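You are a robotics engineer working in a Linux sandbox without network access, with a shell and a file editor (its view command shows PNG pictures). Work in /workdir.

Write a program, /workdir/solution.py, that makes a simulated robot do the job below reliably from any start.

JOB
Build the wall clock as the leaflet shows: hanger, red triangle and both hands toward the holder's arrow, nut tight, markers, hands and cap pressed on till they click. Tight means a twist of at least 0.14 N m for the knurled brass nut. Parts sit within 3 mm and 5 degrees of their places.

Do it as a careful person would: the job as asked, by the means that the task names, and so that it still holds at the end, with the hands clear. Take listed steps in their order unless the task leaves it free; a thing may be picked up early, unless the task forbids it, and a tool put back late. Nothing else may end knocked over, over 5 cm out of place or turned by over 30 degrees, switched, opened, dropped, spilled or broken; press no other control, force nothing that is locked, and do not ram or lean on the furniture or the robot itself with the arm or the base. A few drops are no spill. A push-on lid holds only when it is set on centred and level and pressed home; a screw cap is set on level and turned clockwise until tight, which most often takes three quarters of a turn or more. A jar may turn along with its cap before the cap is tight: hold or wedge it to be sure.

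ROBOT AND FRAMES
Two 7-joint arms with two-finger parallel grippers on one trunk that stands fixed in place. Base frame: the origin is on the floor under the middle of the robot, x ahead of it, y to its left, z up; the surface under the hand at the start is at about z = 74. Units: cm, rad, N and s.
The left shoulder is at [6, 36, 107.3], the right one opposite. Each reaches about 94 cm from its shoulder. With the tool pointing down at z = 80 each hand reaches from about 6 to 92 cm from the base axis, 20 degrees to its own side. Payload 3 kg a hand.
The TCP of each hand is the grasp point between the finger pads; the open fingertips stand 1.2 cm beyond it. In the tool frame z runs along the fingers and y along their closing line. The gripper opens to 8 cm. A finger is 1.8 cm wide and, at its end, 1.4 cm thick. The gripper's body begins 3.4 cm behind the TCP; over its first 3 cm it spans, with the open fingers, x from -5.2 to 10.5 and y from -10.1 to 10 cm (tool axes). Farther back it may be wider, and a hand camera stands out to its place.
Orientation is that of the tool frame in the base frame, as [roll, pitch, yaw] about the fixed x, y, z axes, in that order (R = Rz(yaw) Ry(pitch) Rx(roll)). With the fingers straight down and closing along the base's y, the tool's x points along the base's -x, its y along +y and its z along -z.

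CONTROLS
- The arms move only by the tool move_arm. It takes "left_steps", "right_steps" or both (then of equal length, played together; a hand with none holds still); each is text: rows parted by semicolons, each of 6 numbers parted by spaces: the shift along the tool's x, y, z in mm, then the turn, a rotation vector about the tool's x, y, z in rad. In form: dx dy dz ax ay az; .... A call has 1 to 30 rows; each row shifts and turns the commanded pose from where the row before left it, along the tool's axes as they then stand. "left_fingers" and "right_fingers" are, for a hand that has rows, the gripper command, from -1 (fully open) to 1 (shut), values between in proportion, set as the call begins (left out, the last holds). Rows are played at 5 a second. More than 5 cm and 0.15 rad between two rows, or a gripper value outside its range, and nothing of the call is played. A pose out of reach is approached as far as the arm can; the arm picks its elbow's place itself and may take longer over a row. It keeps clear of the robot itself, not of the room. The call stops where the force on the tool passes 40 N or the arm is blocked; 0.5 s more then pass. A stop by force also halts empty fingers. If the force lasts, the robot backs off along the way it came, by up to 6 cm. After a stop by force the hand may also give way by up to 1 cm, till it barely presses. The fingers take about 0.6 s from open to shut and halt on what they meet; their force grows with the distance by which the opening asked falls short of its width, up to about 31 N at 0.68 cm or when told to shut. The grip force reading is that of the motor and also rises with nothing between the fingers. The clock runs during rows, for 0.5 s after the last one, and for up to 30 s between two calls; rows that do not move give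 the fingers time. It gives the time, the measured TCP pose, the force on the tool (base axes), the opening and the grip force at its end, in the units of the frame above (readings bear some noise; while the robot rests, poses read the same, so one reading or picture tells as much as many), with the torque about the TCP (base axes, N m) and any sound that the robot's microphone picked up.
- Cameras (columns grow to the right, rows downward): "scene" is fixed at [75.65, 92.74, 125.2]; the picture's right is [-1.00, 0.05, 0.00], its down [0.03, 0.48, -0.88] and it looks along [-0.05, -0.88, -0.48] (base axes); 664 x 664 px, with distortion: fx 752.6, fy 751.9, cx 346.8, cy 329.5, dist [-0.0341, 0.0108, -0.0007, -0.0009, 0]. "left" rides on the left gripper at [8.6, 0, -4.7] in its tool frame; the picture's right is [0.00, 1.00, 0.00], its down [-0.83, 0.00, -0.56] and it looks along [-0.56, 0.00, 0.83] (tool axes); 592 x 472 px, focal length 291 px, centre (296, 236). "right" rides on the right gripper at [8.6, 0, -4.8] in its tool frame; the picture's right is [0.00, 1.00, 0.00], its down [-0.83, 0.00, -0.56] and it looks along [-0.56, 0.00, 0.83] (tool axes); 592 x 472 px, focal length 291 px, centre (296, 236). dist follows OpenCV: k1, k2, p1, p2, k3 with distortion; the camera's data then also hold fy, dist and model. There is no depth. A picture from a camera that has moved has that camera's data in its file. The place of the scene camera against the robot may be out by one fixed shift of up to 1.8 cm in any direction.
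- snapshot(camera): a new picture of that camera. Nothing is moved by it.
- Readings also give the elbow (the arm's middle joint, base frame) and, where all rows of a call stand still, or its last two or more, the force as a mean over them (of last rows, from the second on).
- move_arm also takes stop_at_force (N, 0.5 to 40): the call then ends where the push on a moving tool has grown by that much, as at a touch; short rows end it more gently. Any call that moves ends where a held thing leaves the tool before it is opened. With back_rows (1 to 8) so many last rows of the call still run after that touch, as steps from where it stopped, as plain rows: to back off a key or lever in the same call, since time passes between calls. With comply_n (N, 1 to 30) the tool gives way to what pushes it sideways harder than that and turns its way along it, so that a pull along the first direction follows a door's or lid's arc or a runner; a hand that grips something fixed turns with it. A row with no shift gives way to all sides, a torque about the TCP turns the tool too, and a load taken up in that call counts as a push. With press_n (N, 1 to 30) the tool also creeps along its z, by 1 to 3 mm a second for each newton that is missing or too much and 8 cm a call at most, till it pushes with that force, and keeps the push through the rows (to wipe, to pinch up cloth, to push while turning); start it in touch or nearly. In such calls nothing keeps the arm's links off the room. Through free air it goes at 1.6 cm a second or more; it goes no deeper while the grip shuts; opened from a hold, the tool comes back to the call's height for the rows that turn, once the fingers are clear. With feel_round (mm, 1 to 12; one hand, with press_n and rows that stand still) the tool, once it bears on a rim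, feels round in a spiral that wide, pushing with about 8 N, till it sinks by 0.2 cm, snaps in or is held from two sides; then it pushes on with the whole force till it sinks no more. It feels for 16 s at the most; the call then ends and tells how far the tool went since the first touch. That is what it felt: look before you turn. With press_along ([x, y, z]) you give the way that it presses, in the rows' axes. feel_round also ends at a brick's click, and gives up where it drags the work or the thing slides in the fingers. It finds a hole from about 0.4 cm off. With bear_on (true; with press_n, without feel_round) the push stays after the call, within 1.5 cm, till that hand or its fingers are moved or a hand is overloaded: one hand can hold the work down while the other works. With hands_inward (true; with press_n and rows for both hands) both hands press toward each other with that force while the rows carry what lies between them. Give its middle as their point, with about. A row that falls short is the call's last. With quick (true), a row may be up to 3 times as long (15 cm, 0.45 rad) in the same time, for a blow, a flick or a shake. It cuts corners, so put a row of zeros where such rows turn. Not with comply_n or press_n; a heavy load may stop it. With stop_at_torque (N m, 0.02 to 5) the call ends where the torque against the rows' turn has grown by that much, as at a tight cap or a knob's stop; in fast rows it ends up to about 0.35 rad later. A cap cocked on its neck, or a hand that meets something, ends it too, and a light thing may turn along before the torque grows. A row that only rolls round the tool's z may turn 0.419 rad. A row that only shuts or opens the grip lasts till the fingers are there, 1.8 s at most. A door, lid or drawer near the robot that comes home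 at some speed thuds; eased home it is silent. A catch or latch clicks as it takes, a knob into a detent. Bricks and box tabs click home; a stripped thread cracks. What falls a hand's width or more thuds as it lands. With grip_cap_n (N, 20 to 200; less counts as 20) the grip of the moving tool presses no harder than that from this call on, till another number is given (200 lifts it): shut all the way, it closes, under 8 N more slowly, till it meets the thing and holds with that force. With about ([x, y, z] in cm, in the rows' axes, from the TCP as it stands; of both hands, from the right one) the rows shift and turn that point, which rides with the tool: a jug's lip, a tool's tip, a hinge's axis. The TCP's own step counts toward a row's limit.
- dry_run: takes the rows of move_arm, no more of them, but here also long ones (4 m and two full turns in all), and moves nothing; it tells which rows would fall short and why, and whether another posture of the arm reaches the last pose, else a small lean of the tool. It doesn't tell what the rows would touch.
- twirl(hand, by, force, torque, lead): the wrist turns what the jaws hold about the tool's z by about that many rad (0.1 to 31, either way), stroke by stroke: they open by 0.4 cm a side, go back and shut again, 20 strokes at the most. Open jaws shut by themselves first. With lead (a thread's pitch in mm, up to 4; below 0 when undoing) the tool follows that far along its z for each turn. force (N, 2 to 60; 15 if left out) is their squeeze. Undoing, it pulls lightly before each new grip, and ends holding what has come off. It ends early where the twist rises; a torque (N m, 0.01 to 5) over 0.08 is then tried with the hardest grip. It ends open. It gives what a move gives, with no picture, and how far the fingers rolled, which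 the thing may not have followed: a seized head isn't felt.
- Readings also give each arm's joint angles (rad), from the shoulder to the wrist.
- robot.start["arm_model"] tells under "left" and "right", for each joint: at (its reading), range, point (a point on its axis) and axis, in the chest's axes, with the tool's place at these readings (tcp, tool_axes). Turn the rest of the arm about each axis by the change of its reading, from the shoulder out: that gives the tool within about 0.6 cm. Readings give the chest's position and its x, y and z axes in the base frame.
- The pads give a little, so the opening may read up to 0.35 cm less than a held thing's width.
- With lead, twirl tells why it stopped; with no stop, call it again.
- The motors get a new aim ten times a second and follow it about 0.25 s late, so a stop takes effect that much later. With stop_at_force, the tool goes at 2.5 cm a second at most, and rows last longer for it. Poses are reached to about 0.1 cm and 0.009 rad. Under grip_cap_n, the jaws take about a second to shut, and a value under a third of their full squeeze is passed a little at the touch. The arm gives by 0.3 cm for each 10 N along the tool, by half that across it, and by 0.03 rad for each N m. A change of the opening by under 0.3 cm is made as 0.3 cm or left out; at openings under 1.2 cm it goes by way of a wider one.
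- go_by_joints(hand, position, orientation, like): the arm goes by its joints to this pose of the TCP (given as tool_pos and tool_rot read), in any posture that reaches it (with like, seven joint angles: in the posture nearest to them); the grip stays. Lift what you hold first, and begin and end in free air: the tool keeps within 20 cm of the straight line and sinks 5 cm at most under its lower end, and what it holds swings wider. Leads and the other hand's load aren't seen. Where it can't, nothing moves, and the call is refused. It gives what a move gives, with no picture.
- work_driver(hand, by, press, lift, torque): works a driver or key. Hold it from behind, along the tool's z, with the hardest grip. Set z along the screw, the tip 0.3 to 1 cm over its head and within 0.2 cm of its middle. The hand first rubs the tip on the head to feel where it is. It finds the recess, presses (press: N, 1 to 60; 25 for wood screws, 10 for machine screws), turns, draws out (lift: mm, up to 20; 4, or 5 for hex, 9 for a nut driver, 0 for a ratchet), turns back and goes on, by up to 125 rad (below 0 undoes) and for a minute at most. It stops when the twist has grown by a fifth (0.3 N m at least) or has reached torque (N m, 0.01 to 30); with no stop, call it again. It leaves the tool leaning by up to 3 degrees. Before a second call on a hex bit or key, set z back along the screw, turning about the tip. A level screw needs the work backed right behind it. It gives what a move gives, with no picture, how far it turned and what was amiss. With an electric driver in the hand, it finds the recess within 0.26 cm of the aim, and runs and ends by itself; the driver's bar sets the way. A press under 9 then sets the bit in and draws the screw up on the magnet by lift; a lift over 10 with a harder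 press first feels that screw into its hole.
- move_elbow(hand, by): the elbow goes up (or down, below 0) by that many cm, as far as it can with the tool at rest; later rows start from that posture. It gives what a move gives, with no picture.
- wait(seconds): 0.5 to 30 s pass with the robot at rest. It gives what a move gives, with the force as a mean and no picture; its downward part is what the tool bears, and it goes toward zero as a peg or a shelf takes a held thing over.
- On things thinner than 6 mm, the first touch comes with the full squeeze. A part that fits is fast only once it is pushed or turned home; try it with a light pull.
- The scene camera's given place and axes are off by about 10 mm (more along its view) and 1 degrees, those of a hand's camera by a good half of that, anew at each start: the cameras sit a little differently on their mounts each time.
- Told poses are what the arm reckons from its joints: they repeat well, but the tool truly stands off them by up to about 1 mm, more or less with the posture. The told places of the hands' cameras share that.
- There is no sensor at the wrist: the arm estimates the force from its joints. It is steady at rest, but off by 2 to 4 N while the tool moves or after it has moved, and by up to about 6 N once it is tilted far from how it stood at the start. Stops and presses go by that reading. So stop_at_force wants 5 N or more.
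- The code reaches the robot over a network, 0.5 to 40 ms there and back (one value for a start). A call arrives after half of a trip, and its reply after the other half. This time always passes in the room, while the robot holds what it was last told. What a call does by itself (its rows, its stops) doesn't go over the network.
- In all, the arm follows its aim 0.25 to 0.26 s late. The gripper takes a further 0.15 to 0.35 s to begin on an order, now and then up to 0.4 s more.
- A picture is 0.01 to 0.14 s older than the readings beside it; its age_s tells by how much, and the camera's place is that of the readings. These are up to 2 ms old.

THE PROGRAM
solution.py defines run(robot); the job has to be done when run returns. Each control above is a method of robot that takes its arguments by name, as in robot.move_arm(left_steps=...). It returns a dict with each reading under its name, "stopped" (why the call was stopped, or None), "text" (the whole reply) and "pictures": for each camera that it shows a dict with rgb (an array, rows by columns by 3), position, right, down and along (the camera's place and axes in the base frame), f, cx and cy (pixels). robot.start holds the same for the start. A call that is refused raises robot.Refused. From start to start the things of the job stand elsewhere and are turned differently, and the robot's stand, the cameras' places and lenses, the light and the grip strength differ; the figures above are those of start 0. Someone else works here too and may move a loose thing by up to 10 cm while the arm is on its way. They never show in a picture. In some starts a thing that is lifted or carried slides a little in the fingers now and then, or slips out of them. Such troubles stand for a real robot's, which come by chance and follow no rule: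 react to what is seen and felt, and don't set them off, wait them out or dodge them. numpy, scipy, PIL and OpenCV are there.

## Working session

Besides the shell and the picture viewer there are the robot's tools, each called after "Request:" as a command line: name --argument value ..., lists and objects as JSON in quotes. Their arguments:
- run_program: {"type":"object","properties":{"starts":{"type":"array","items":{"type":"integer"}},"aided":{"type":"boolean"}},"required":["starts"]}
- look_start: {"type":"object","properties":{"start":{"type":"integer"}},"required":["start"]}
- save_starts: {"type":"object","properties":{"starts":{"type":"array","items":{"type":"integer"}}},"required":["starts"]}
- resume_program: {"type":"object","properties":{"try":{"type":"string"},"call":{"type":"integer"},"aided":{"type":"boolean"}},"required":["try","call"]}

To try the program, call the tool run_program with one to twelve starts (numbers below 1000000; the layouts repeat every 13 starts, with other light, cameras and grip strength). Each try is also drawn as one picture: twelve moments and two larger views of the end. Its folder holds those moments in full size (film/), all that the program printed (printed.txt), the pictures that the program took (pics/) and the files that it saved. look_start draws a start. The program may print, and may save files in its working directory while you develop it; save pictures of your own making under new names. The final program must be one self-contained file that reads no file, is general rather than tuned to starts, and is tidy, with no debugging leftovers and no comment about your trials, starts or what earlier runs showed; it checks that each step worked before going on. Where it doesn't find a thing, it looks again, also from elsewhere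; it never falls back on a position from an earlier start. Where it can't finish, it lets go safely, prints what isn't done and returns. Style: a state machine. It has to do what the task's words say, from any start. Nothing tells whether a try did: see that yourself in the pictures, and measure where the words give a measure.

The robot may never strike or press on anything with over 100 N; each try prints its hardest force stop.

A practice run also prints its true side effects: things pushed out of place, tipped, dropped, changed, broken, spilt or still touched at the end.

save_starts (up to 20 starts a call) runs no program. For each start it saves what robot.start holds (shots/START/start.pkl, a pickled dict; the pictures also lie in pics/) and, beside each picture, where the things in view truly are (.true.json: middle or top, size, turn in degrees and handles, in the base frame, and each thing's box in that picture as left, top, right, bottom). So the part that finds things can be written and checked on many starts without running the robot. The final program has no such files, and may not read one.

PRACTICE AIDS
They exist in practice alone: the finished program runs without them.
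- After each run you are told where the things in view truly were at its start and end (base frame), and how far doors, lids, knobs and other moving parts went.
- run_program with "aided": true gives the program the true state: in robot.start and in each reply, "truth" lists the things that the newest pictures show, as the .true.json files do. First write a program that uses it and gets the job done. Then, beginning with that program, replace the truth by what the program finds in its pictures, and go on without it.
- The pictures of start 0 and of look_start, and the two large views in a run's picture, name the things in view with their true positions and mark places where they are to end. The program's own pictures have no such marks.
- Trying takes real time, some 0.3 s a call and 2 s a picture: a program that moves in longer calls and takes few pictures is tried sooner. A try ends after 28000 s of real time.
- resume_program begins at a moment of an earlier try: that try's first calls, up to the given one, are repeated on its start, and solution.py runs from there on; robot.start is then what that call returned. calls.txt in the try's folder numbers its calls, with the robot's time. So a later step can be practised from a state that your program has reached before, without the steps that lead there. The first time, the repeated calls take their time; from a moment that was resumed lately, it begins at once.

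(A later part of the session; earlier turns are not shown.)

```bash
cd /workdir && wc -l src/*.py && ls runs | tail -5 && cat src/p6*.py
```

```text
   126 src/dev.py
    93 src/p1_geometry.py
    91 src/p2_shapes.py
   139 src/p3_kit.py
   273 src/p4_vision.py
   166 src/p5_find.py
   376 src/p6_arms.py
   277 src/p7_plan.py
   562 src/p8_job.py
  2103 total
027_start20
027_start21
028_start0
029_start17
030_start17
# ----------------------------------------------------------------------------------- the arms

FULL_GRIP, SOFT_GRIP = 200, 20
FULL_STRETCH = 70.7
STILL = np.zeros(6)


class Trouble(Exception):
    """A step did not go as meant; a fresh look may mend it."""


def tip_depth(lean):
    """How far the lowest point of the fingertips lies under the TCP."""
    return 0.5 * abs(np.sin(lean)) + 0.8 * np.cos(lean) + 0.4


def hand_balls(hand, opening):
    """Balls (x, y, z, radius) that cover a hand with a margin; the first eight are its fingertips."""
    finger = [(x, y, 0.8, 0.44) for x in (-0.5, 0.5) for y in (0.4, 1.0)]
    finger += [(x, 0.7, z, 0.7) for x in (-0.25, 0.25) for z in (0, -1)] + [(0, 1.5, -2.3, 1.25)]
    balls = [(x, side * (y + opening / 2), z, radius) for x, y, z, radius in finger for side in (1, -1)]
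    balls += [(x, y, -4.45, 1.4) for x in (-1.6, 1.6) for y in np.arange(-9, 9.1, 1.5)]
    balls += [(-5.0, y, -4.7, 0.8) for y in np.arange(-4.2, 4.3, 1.05)]
    balls += [(x, y, z, 0.9) for x, z in ((9.5, -5.2), (7.8, -6.2), (10.9, -7.2)) for y in (-1.5, 0, 1.5)]
    balls = np.array(balls)
    balls[:, :3] = balls[:, :3] @ hand_axes(*hand[3:]).T + hand[:3]
    return balls


def rows_between(start, end, count):
    """Rows for move_arm that lead a hand evenly from one pose to another."""
    rows, axes = [], hand_axes(*start[3:])
    for pose in np.linspace(start, end, count + 1)[1:]:
        after = hand_axes(*pose[3:])
        rows.append(np.r_[10 * (end - start)[:3] @ axes / count, Rotation.from_matrix(axes.T @ after).as_rotvec()])
        axes = after
    return rows


def as_text(rows):
    return "; ".join(" ".join(f"{x:.5f}" for x in row) for row in rows)


class Link:
    """The robot, its latest readings, and the sounds heard since they were last cleared."""

    def __init__(self, robot):
        self.robot, self.reply, self.sounds = robot, robot.start, ""

    def play(self, rows, **options):
        """Plays rows for some arms together; returns why they were stopped, if they were."""
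        for k in range(0, max(map(len, rows.values())), 30):
            steps = {f"{arm.side}_steps": as_text(own[k:k + 30]) for arm, own in rows.items()}
            self.reply = self.robot.move_arm(**steps, **options)
            self.sounds += f" {self.reply.get('heard') or ''}"
            if self.reply["stopped"]:
                return self.reply["stopped"]
        return None

    def follow(self, paths, step=4.5, swing=0.13, rest=1, **options):
        """Leads some arms together from where they are through lists of poses."""
        rows = {arm: [] for arm in paths}
        now = {arm: arm.pose for arm in paths}
        for poses in zip(*paths.values()):
            ways = np.array([pose - now[arm] for arm, pose in zip(paths, poses)])
            count = int(max(np.linalg.norm(ways[:, :3], axis=1).max() / step,
                            np.linalg.norm(ways[:, 3:], axis=1).max() / swing)) + 1
            for arm, pose in zip(paths, poses):
                rows[arm] += rows_between(now[arm], pose, count)
                now[arm] = pose
        return self.play({arm: own + [STILL] * rest for arm, own in rows.items()}, **options)

    def clicked(self):
        return "snap" in self.sounds or "click" in self.sounds


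class Arm:
    """One arm with its camera."""

    def __init__(self, link, side):
        self.link, self.side = link, side
        self.sign = 1 if side == "left" else -1
        self.shift = -74.0 * UP           # from its readings to the frame that both arms share
        self.shoulder = np.array([6.0, 36.0 * self.sign, 107.3]) + self.shift
        self.other = None
        self.white, self.mount = None, np.zeros(6)
        self.first_joints = self.reading("joint angles")
        self.cramped = False

    def reading(self, name):
        return np.array(self.link.reply[f"{self.side}_{name}"], float)

    @property
    def pose(self):
        place = self.reading("tool_pos") + self.shift
        azimuth, lean, roll = attitude(Rotation.from_euler("xyz", self.reading("tool_rot")).as_matrix())
        wound = self.outward(place) + self.sign * (np.pi + self.reading("joint angles")[6])
        return np.r_[place, wound + wrap(azimuth - wound), lean, roll]

    @property
    def opening(self):
        return float(self.reading("opening"))

    @property
    def squeezes(self):
        return self.reading("grasp_force") > 1.2

    @property
    def load(self):
        """The upward force on the tool."""
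        return self.reading("wrist_force")[2]

    # reach

    def outward(self, place):
        return bearing(place[:3] - self.shoulder)

    def wound(self, pose):
        """The same pose, with its azimuth counted within the wrist's range."""
        middle = self.outward(pose) + self.sign * 2.36
        return np.r_[pose[:3], middle + wrap(pose[3] - middle), pose[4:]]

    def stretch(self, pose):
        """How far the wrist joint lies from the shoulder."""
        along = hand_axes(*pose[3:])[:, 2]
        back = self.shoulder - (pose[:3] - 20.7 * along)
        return np.hypot(np.sqrt(back @ back - (back @ along) ** 2) - 8.8, back @ along)

    def reaches(self, pose):
        forearm = (0.9 * heading(self.outward(pose)) - 0.42 * UP) @ hand_axes(*pose[3:])
        turn = pose[3] - self.outward(pose)
        wrist = turn + wrap(bearing(forearm) - turn) - self.sign * 2.36
        return abs(wrist) <= 2.8 and self.stretch(pose) <= FULL_STRETCH

    def drawn_in(self, pose):
        """A pose, moved toward the shoulder by as much as it is out of reach."""
        return moved(pose, -1.1 * max(0, self.stretch(pose) - FULL_STRETCH) * heading(self.outward(pose)))

    def route(self, start, goal, step, swing=0.12):
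        """Poses from a start to a goal, all within reach."""
        count = int(max(np.linalg.norm((goal - start)[:3]) / step, np.linalg.norm((goal - start)[3:]) / swing)) + 1
        return np.array([start, *map(self.drawn_in, np.linspace(start, goal, count + 1)[1:-1]), goal])

    def could_go(self, *poses):
        """Asks the robot whether the arm can go on through some poses."""
        rows, now = [], self.pose
        for pose in poses:
            way = self.route(now, pose, 15, 0.6)
            rows += [rows_between(start, end, 1)[0] for start, end in zip(way, way[1:])]
            now = pose
        reply = self.alone().link.robot.dry_run(**{f"{self.side}_steps": as_text(rows[:30])})
        return f"{self.side} hand would fall short" not in reply

    # motions

    def fingers(self, opening):
        return {} if opening is None else {f"{self.side}_fingers": 1 - min(opening, 8.0) / 4}

    def go(self, *poses, opening=None, **options):
        """Moves through free air."""
        stopped = self.link.follow({self: poses}, **self.fingers(opening), **options)
        if stopped:
            raise Trouble(f"the {self.side} arm was stopped: {stopped}")
        if np.linalg.norm((self.pose - poses[-1])[:3]) > 1.5:
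            self.cramped = True
            raise Trouble(f"the {self.side} arm fell short")

    def travel(self, goal, above=10.5, **options):
        """Moves up till the whole hand is above a height, across, and down."""
        way = self.route(self.pose, goal, 4.0)
        for pose in way:
            balls = hand_balls(pose, 0)
            pose[2] += max(0, above - (balls[:, 2] - balls[:, 3]).min())
        self.go(*way, goal, rest=2, **options)

    def rise(self, by):
        self.go(moved(self.pose, up=by), step=1.5)

    def approach(self, goal, step=0.4):
        """Moves gently to where nothing should be in the way."""
        self.go(goal, step=step, stop_at_force=12)

    def sink(self, depth, force=6):
        """Moves straight down; returns whether something was in the way."""
        return bool(self.link.follow({self: [moved(self.pose, up=-depth)]}, step=0.12, stop_at_force=force))

    def nudge(self, down):
        """Shifts the commanded pose down, whatever the hand bears on."""
        now = self.pose
        return self.link.play({self: rows_between(now, moved(now, up=-down), 1) + [STILL] * 2})

    def press(self, idle, limit):
        """Bears down harder and harder till something clicks."""
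        for down in [0.4] + [0.16] * 10:
            if self.link.clicked() or self.load - idle > limit or self.nudge(down):
                break
        return self.link.clicked()

    def ease(self, idle):
        """Backs off till the hand hardly presses."""
        for _ in range(4):
            if self.load - idle > 4:
                self.nudge(-0.035 * (self.load - idle))

    def feel(self, width, force):
        """Feels round, in a spiral of that width, for the hole under what is held."""
        down = -UP @ hand_axes(*self.pose[3:])
        self.link.play({self: [STILL] * 3}, press_n=force, feel_round=10 * width, press_along=down.tolist())

    def twist(self, angle, step, **options):
        """Rolls the hand round its fingers; clockwise from above where they point down."""
        count = int(abs(angle) / step + 0.999)
        if abs(angle) > 0.02:
            self.link.play({self: [np.r_[np.zeros(5), angle / count]] * count + [STILL] * 2}, **options)

    def grip(self, force=FULL_GRIP, opening=0.0):
        self.link.play({self: [STILL] * 8}, grip_cap_n=force, **self.fingers(opening))

    def open(self, opening):
        self.link.play({self: [STILL] * 4}, **self.fingers(opening))

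    def withdraw(self):
        """Lets go and backs out along the fingers."""
        if self.squeezes and self.opening > 0.3:
            self.open(self.opening + 1.2)
        now = self.pose
        if now[2] < 12:
            back = moved(now, -3.5 * hand_axes(*now[3:])[:, 2])
            self.go(back, moved(back, up=4), step=1.5)

    def unbend(self):
        """Takes up its first posture again, after it fell short."""
        if self.cramped:
            self.cramped = False
            self.rise(max(0, 16 - self.pose[2]))
            self.link.reply = self.link.robot.go_by_joints(
                hand=self.side, position=[55, 34 * self.sign, 102], orientation=[np.pi, 0, np.pi],
                like=self.first_joints.tolist())

    def park(self):
        now, place = self.pose, np.array([50.0, 50.0 * self.sign, 28.0])
        if gap(now, place) > 2:
            pose = hand_pose(place, now[3])
            self.travel(pose if self.reaches(pose) else hand_pose(place, self.outward(place)), above=20)

    def alone(self):
        """Has the other arm make room."""
        self.other.park()
        return self

    # seeing

    def viewpoint(self, target, distance, azimuth, lean=0.6, roll=0.0, aside=0.0):
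        """The pose that shows a target from a distance; with a lean of 0.6 it looks straight down."""
        sight = rotation(0, aside, 0) @ CAMERA_AXES[:, 2]
        return self.drawn_in(hand_pose(target, azimuth, lean, CAMERA + distance * sight, roll))

    def look(self):
        picture = self.link.robot.snapshot(camera=self.side)["pictures"][self.side]
        if self.white is None:
            self.white = table_colour(picture["rgb"])
        return View(picture, self.shift, self.pose, self.opening, self.white, self.mount)


class Hold:
    """A part in a hand: its place and axes in the tool frame."""

    def __init__(self, arm, part, width, hand, pose):
        self.arm, self.part, self.width = arm, part, width
        self.update(hand, pose)
        self.place[1] = 0.0

    def update(self, hand, pose):
        axes = hand_axes(*hand[3:])
        self.place, self.axes = (pose[:3] - hand[:3]) @ axes, axes.T @ thing_axes(pose)

    def pose_at(self, hand):
        axes = hand_axes(*hand[3:])
        return thing_pose(hand[:3] + axes @ self.place, axes @ self.axes)

    @property
    def pose(self):
        return self.pose_at(self.arm.pose)

    @property
    def firm(self):
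        return self.arm.squeezes and -0.5 < self.arm.opening - self.width < 0.2

    @property
    def lean(self):
        """The hand's lean at which the part is upright."""
        return np.arctan2(self.axes[0, 2], -self.axes[2, 2])

    def hand_for(self, seat, azimuth):
        """The hand's pose that sets the part on a seat; a part with a blade decides the azimuth."""
        if self.part.blade:
            azimuth = seat[5] - bearing(hand_axes(0, self.lean) @ self.axes[:, 0])
        return self.arm.wound(hand_pose(seat, azimuth, self.lean, self.place))

    def check(self):
        if not self.firm:
            raise Trouble(f"the {self.part.name} is not in the fingers")

    def look(self, view):
        """Measures the part in the fingers, where it may have slid."""
        self.check()
        pose, support = measure([view], self.part, self.pose)
        if support < 0.35:
            raise Trouble(f"the {self.part.name} can't be made out in the fingers")
        self.update(view.hand, pose)

    def release(self):
        self.arm.open(self.width + 0.9)


class Cradle:
    """The open fingers of both hands as ramps under the dial's rim, their cameras facing its middle."""

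    OPENINGS = {"left": 6.0, "right": 1.3}
    LEAN = 0.55

    def __init__(self, arms, middle, line, lean=LEAN):
        self.arms = arms
        self.middle = middle[:3]          # of the face of a dial that lies as meant
        self.line = line                  # from the right hand to the left one
        self.lean = lean                  # of the right hand, which reaches farther when it leans more
        self.seesaw = 0.0                 # how much higher the left hand stands

    def pose(self, arm, slack=0.0, up=0.0):
        away = np.sqrt(DIAL_RADIUS ** 2 - (self.OPENINGS[arm.side] / 2) ** 2) - 0.1 + slack
        touch = self.middle + (up - DIAL_THICK) * UP + arm.sign * (away * heading(self.line) + self.seesaw * UP)
        azimuth, lean = (self.line + np.pi, self.LEAN) if arm.side == "left" else (self.line, self.lean)
        return hand_pose(touch, azimuth, lean, (0.88, 0, -0.4))

    def poses(self, slack=0.0, up=0.0):
        return [self.pose(arm, slack, up) for arm in self.arms]

    def move(self, *stations, step=0.3, **options):
        """Leads both hands through pairs of poses."""
        paths = dict(zip(self.arms, zip(*stations)))
        stopped = self.arms[0].link.follow(paths, step=step, swing=0.06 * max(step, 1), rest=2, **options)
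        if stopped:
            raise Trouble(f"the hands were stopped: {stopped}")

    def settle(self, *offsets):
        """Goes gently through some (slack, up) offsets."""
        self.move(*(self.poses(*offset) for offset in offsets), stop_at_force=14)

    def sweep(self, middle, line, lean, step=1.2, **options):
        """Carries the dial to another place, turning the hands' line."""
        start, end, stations = np.r_[self.middle, self.line, self.lean], np.r_[middle, line, lean], []
        for state in np.linspace(start, end, int(np.linalg.norm((end - start) * [1, 1, 1, 10, 15])) + 2)[1:]:
            self.middle, self.line, self.lean = state[:3], state[3], state[4]
            stations.append(self.poses())
        self.move(*stations, step=step, **options)

    def set_down(self, height):
        self.middle, self.seesaw = np.r_[self.middle[:2], height], 0.0
        self.settle((0, 0.1), (1.2, 0.1))

    def leave(self):
        self.move(self.poses(1.2, 9), step=2)

    def look(self, expected):
        """The dial's pose, as the mean of what both cameras show."""
        return np.mean([sight_dial(arm, expected) for arm in self.arms], 0)


def sight_dial(arm, expected):
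    view, shape = arm.look(), dial_shape(bare=True)
    pose, support = fit([view], shape, snap(view, shape, expected, 1.2), (0.5, 0.5, 0.5, 0.08, 0.08, 0.08), (14, 9) + ROUGH)
    if support < 0.45 or tilt_of(pose) > 0.15:
        raise Trouble("the dial does not lie level where it should")
    return pose
```

```bash
cd /workdir && cat src/p7*.py
```

```text
# ------------------------------------------------------------------------ what is on the table

def prism(pose, size, top, bottom=0.0, rounding=0.0):
    """An upright solid: x, y, yaw, half length, half width, corner radius, bottom and top."""
    return [pose[0], pose[1], pose[5], size[0] / 2, size[1] / 2, rounding, pose[2] + bottom, pose[2] + top]


def pillar(place, radius, top, bottom=0.0):
    return prism(level(place), (2 * radius, 2 * radius), top, bottom, radius)


def part_solids(part, pose):
    solids = [pillar(pose, part.radius, SHAFT_TIP if part.body else part.height)]
    if part.blade:
        solids.append(prism(level(on(pose, (part.blade / 2, 0, 0)), pose[5]), (part.blade, 1.0), 0.25))
    if part.body:
        solids.append(prism(pose, (2 * part.body, 2 * part.body), MOVEMENT_TOP))
    return solids


class Room:
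    """Solids that stand on the table."""

    def __init__(self, solids):
        self.solids = np.array([prism(np.zeros(6), (999, 999), 0, -9), *solids])
        self.bottoms, self.tops = self.solids[:, 6], self.solids[:, 7]

    def aside(self, points):
        """How far each point lies from each solid, as seen from above."""
        x, y, yaw, length, width, rounding = self.solids.T[:6]
        dx, dy = points[:, :1] - x, points[:, 1:2] - y
        along = np.abs(dx * np.cos(yaw) + dy * np.sin(yaw)) - length + rounding
        across = np.abs(dy * np.cos(yaw) - dx * np.sin(yaw)) - width + rounding
        return beyond(along, across) - rounding

    def clearance(self, balls):
        z = balls[:, 2:3]
        return (beyond(self.aside(balls), np.maximum(self.bottoms - z, z - self.tops)) - balls[:, 3:]).min()

    def headroom(self, balls, margin):
        """How far some balls must rise to pass over everything near them."""
        near = self.aside(balls) < balls[:, 3:] + margin
        return (np.where(near, self.tops, 0).max(1) + margin + balls[:, 3] - balls[:, 2]).max()

    def floors(self, place, reach):
        """The heights of the broad surfaces within reach of a place."""
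        aside = self.aside(np.array([place]))[0]
        buried = max(self.tops[(aside < -reach) & (self.bottoms < 1)])
        broad = (aside < reach) & (self.solids[:, 3:5].min(1) > 2) & (self.tops >= buried)
        return np.unique(self.tops[broad].round(1))

    def bodies(self, floor):
        """The corners of the solids that rise above a floor."""
        ring = circle(1.0)[:, :2]
        for x, y, yaw, length, width, rounding, bottom, top in self.solids[self.tops > floor + 0.2]:
            outline = np.sign(ring.round(6)) * [length - rounding, width - rounding] + (rounding + 0.1) * ring
            yield np.vstack([on(level((x, y, z), yaw), np.c_[outline, 0 * ring[:, 0]]) for z in (max(bottom, floor), top)])


def beyond(a, b):
    """The signed distance from a corner, given those from its two sides."""
    return np.hypot(np.maximum(a, 0), np.maximum(b, 0)) + np.minimum(np.maximum(a, b), 0)


class Bench:
    """The poses of the things as they were last seen."""

    def __init__(self):
        self.holder = self.stand = self.dial = None
        self.movement = None              # once it is in its pocket
        self.dial_on = False
        self.trays = {}
        self.stock = {}                   # by kind, the parts that wait to be picked
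        self.fitted = []                  # (part, hole) of what is on the dial

    @property
    def filled(self):
        return [hole for _, hole in self.fitted if hole is not None]

    def seat(self, part, hole=None):
        """Where a part is to end."""
        if self.dial_on:
            place = on(self.dial, np.zeros(3) if hole is None else HOLES[hole]) + (part.seat - DIAL_SEAT) * UP
            return level(place, self.holder[5] + wrap(self.dial[5] - self.holder[5]) / 2)
        foot = on(self.holder, POCKET) if self.movement is None else self.movement[:3]
        return level(foot + (part.seat - POCKET_FLOOR) * UP, self.holder[5])

    def dial_turn(self):
        """The turn that the dial still needs.  The nut will take up the pocket's play clockwise."""
        return wrap(self.holder[5] - 0.6 * POCKET_PLAY - self.dial[5])

    def room(self, without=None):
        pocket = level(on(self.holder, POCKET), self.holder[5])
        solids = [prism(self.holder, HOLDER_SIZE, 0, -HOLDER_TOP), prism(self.holder, CLAMPS, 0, -HOLDER_TOP),
                  prism(pocket, (POCKET_WIDTH,) * 2, POCKET_WALL - POCKET_FLOOR),
                  *(pillar(place, 0.65, POST_TOP - POCKET_FLOOR) for place in on(self.holder, POSTS))]
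        if self.dial is not None:
            solids += [pillar(self.dial, DIAL_RADIUS, 0, -DIAL_THICK), pillar(self.stand, STAND_RADIUS, -DIAL_THICK, -DIAL_STAND)]
        for tray, pose in self.trays.items():
            solids += [prism(pose, tray.size, 0, -tray.top)]
            solids += [prism(level(on(pose, bar), pose[5]), BAR, 0, -bar[2]) for bar in tray.bars]
        parts = [(part, pose) for part, poses in self.stock.items() for pose in poses if pose is not without]
        parts += [(part, self.seat(part, hole)) for part, hole in self.fitted]
        parts += [] if self.movement is None else [(MOVEMENT, self.movement)]
        return Room(solids + [solid for part, pose in parts for solid in part_solids(part, pose)])

    def sight(self, view):
        """Measures the topmost of holder, movement and dial, and returns whether it is seen in place."""
        if self.dial_on:
            name, shape, z, spread = "dial", dial_shape(self.filled), DIAL_SEAT, (0.3, 0.3, 0.1, 0.003, 0.003, 0.05)
        elif self.movement is not None:
            name, shape, z, spread = "movement", IN_POCKET, POCKET_FLOOR, (0.3, 0.3, 0.01, 0, 0, 0.05)
        else:
            name, shape, z, spread = "holder", HOLDER, HOLDER_TOP, (0.1, 0.1, 0.05, 0, 0, 0)
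        before = getattr(self, name)
        pose, support = fit([view], shape, level((*before[:2], z), before[5]), spread, ROUGH)
        if support > 0.45:
            setattr(self, name, pose)
        return support > 0.45

    def take_stock(self, view, tray):
        """Notes where a tray and its parts are, and returns whether it is seen."""
        found = find_stock(view, tray, view.middle(tray.top), 30)
        if found is not None:
            self.trays[tray] = found[0]
            self.stock.update(found[1])
        return found is not None

    def find_stray(self, views, part, place, radius, fine=False):
        """The likeliest pose of a part that lies loose near a place, and its score."""
        room, best = self.room(), (None, 0.0)
        rings = [on(self.dial, HOLES[k] + circle(1.25 if k in GOLD_HOLES else 0.7)) for k in range(12)]
        for floor in room.floors(place, radius):
            blind = [view.without([*room.bodies(floor), *rings]) for view in views]
            pose, score = scan(blind, part, resting_poses(part, np.r_[place[:2], floor], fine), radius)
            if score > best[1] and floor in room.floors(pose, part.extent):
                best = (pose, score)
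        return best


# ----------------------------------------------------------------------------------- planning

SPINS = np.arange(-12, 12) * np.pi / 12
PART_LEAN = 0.35                          # shows the held part and its seat well
SEAT_LEANS = (-0.25, 1.25)
TABLE_LEANS = np.linspace(-0.55, 0.84, 9)
SPARE_PLACES = [np.array([x, y, 0.0]) for x in range(60, 83, 3) for y in range(-42, 49, 3)]
SEATED_LINES = np.radians([62, 72])       # of the cradle at the holder: in reach, clear of its posts


@dataclass
class Grasp:
    hold: Hold
    pose: np.ndarray                      # the part's
    hand: np.ndarray
    way: np.ndarray                       # from there to where the hand comes from and leaves
    opening: float
    grazing: bool                         # the fingertips go down to the ground


def pinches(part, pose):
    """Ways to take a part between the pads: cost, the hand's pose, and the width there."""
    if tilt_of(pose) > 0.25 and not part.blade:
        pose = np.r_[pose[:5], bearing(pose[3:5]) - np.pi / 2]
    axes, upright = thing_axes(pose), tilt_of(pose) < 0.25 or part.body
    waist = part.height / 2 + (part.height / 2 - 0.45 * min(part.bite, part.height)) * np.sign(axes[2, 2] + 0.5)
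    for spin in SPINS if abs(axes[2, 2]) > 0.9 else np.arange(-36, 36) * np.pi / 36:
        for lean in PART_LEAN + np.arange(-45, 45) * 0.07:
            own = axes @ hand_axes(spin, lean)
            if own[2, 2] > -0.35 or abs(own[2, 1]) > 0.45 or part.blade and not upright and abs(np.sin(spin)) > 0.3:
                continue
            if upright and (abs(lean) < 0.65 or part.body):
                place = on(pose, (part.height - part.bite + tip_depth(lean)) * UP)
            else:
                place = on(pose, waist * UP) - 0.55 * own[:, 2]
            cost = abs(lean - PART_LEAN * (not part.body)) + 2 * abs(own[2, 1])
            cost += 0.1 * abs(abs(spin) - np.pi / 4) * (part.blade and part.clicks)
            yield cost, np.r_[place, attitude(own)], 2 * part.radius
    if abs(axes[2, 2]) < 0.3:             # on its side it can also be taken end to end
        middle = on(pose, (part.height - part.pin) / 2 * UP)
        for azimuth in bearing(axes[:, 2]) + np.array([-1, 1]) * np.pi / 2:
            for lean in TABLE_LEANS:
                yield 4 + abs(lean), hand_pose(middle, azimuth, lean, (0, 0, 0.55)), part.height + part.pin


def grasps(room, arms, part, pose):
    """The pinches that an arm reaches and that touch nothing else, the best first."""
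    found = []
    for cost, hand, width in pinches(part, pose):
        own = hand_axes(*hand[3:])
        for extra, slack, way in ((0, 1.3, 2 * UP), (0.2, 0.6, 2 * UP), (0.5, 0.6, -4 * own[:, 2])):
            balls = hand_balls(hand, width + slack)
            lift = max(0, 1e-3 - room.clearance(balls[:8]))
            passing = np.vstack([balls + np.r_[shift + lift * UP, 0] for shift in (0, way / 2, way, way + 3 * UP)])
            if lift < 0.45 and room.clearance(passing) >= 0:
                for arm in arms:
                    wound = arm.wound(moved(hand, up=lift))
                    if arm.reaches(wound) and arm.reaches(moved(wound, way, up=3)):
                        grasp = Grasp(Hold(arm, part, width, wound, pose), pose, wound, way, width + slack,
                                      lift > 0.3 and part.height < 0.3)
                        twist = arm.sign * (wound[3] - arm.outward(wound)) - np.pi / 2 * bool(part.body)
                        found.append((cost + extra + lift + 0.03 * abs(twist) + 0.1 * arms.index(arm), grasp))
                break
    return [grasp for _, grasp in sorted(found, key=lambda choice: choice[0])]


def placements(room, hold, seats):
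    """The holes, and poses of the hand, that would set a held part on."""
    arm, part = hold.arm, hold.part
    if SEAT_LEANS[0] < hold.lean < SEAT_LEANS[1] and abs(hold.axes[1, 2]) < 0.3:
        for turn, (hole, seat) in product(sorted(SPINS, key=abs)[:1 if part.blade else None], seats.items()):
            hand = hold.hand_for(moved(seat, up=part.sink[1]), arm.outward(seat) + turn)
            if arm.reaches(hand) and room.clearance(hand_balls(hand, hold.width + 0.9)) >= 0:
                yield hole, hand


def choose_grasp(room, arms, part, pose, seats):
    """A grasp that leads to a seat or, failing that, one with which the part can be laid down better."""
    choices = grasps(room, arms, part, pose)
    direct = ((grasp, hand) for grasp in choices for _, hand in islice(placements(room, grasp.hold, seats), 1))
    for grasp, hand in islice(direct, 12):
        if grasp.hold.arm.could_go(moved(grasp.hand, up=8), grasp.hand, moved(hand, up=4), hand):
            return grasp
    for grasp in choices[:24]:
        if grasp.hold.arm.could_go(moved(grasp.hand, up=8), grasp.hand):
            return grasp
    raise Trouble(f"the {part.name} can't be reached")


def resting_place(room, hold):
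    """The hand's pose that lays a held part on free table, as upright as may be."""
    arm, now, options = hold.arm, hold.arm.pose, []
    free = [place for place in SPARE_PLACES if room.headroom(np.array([[*place, hold.part.extent + 4]]), 0) < hold.part.extent + 4.1]
    for lean, roll in product([*TABLE_LEANS, np.clip(hold.lean, *TABLE_LEANS[[0, -1]])], (0, -0.35, 0.35)):
        axes = hand_axes(0, lean, roll) @ hold.axes
        low = (hold.part.hull @ axes[2]).min()
        for place, turn in product(free, SPINS[::4]):
            cost = 3 * np.arccos(np.clip(axes[2, 2], -1, 1)) + abs(roll) + 0.1 * abs(turn)
            cost += 0.01 * gap(place, now) + 0.05 * max(0, gap(place, arm.shoulder) - 66)
            options.append((cost, place - low * UP, now[3] + turn, lean, roll))
    for _, place, azimuth, lean, roll in sorted(options, key=lambda option: option[0]):
        hand = arm.wound(hand_pose(place, azimuth, lean, hold.place, roll))
        balls = hand_balls(hand, hold.width + 1.3)
        lift = max(0, 1e-3 - room.clearance(balls[:8]))
        if lift < 0.35 and room.clearance(balls + [0, 0, lift, 0]) >= 0 and arm.reaches(hand) \
                and arm.could_go(moved(hand, up=4), hand):
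            return moved(hand, up=lift)
    raise Trouble(f"there is no place to lay the {hold.part.name} down")


def low_route(room, hold, goal):
    """A way that carries a held part low, so that it would not fall far."""
    way = hold.arm.route(hold.arm.pose, goal, 1.8)
    heights = []
    for hand in way:
        pose, extent = hold.pose_at(hand), hold.part.extent + 0.5
        low = on(pose, hold.part.hull)[:, 2].min()
        balls = np.vstack([hand_balls(hand, hold.width), [*pose[:2], low + extent, extent]])
        heights.append(hand[2] + max(room.headroom(balls, 1.0), 3.0 - low))
    way[:, 2] = maximum_filter1d(heights, 3)
    way[-1, 2] = max(way[-1, 2], goal[2])
    return [*way, goal]


def dial_grasp(arms, dial, turn):
    """How far to push the dial toward the right hand first, and the cradle that takes it there."""
    toward = -heading(arms[1].outward(dial))
    for push in np.r_[0, np.arange(0.6, 5.5, 0.2)]:
        for lean in (Cradle.LEAN, 0.62, 0.7, 0.76, 0.82, 0.87):
            cradles = [Cradle(arms, dial[:3] + push * toward, line, lean) for line in np.arange(0.5, bearing(-toward) + 0.6, 0.02)]
            cradles = [cradle for cradle in cradles
                       if all(arm.stretch(cradle.pose(arm, up=up)) <= FULL_STRETCH for arm in arms for up in (0, 3))]
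            if cradles:
                return push * toward, min(cradles, key=lambda cradle: abs(cradle.line + turn - SEATED_LINES.mean()))
    raise Trouble("the dial is out of reach")
```

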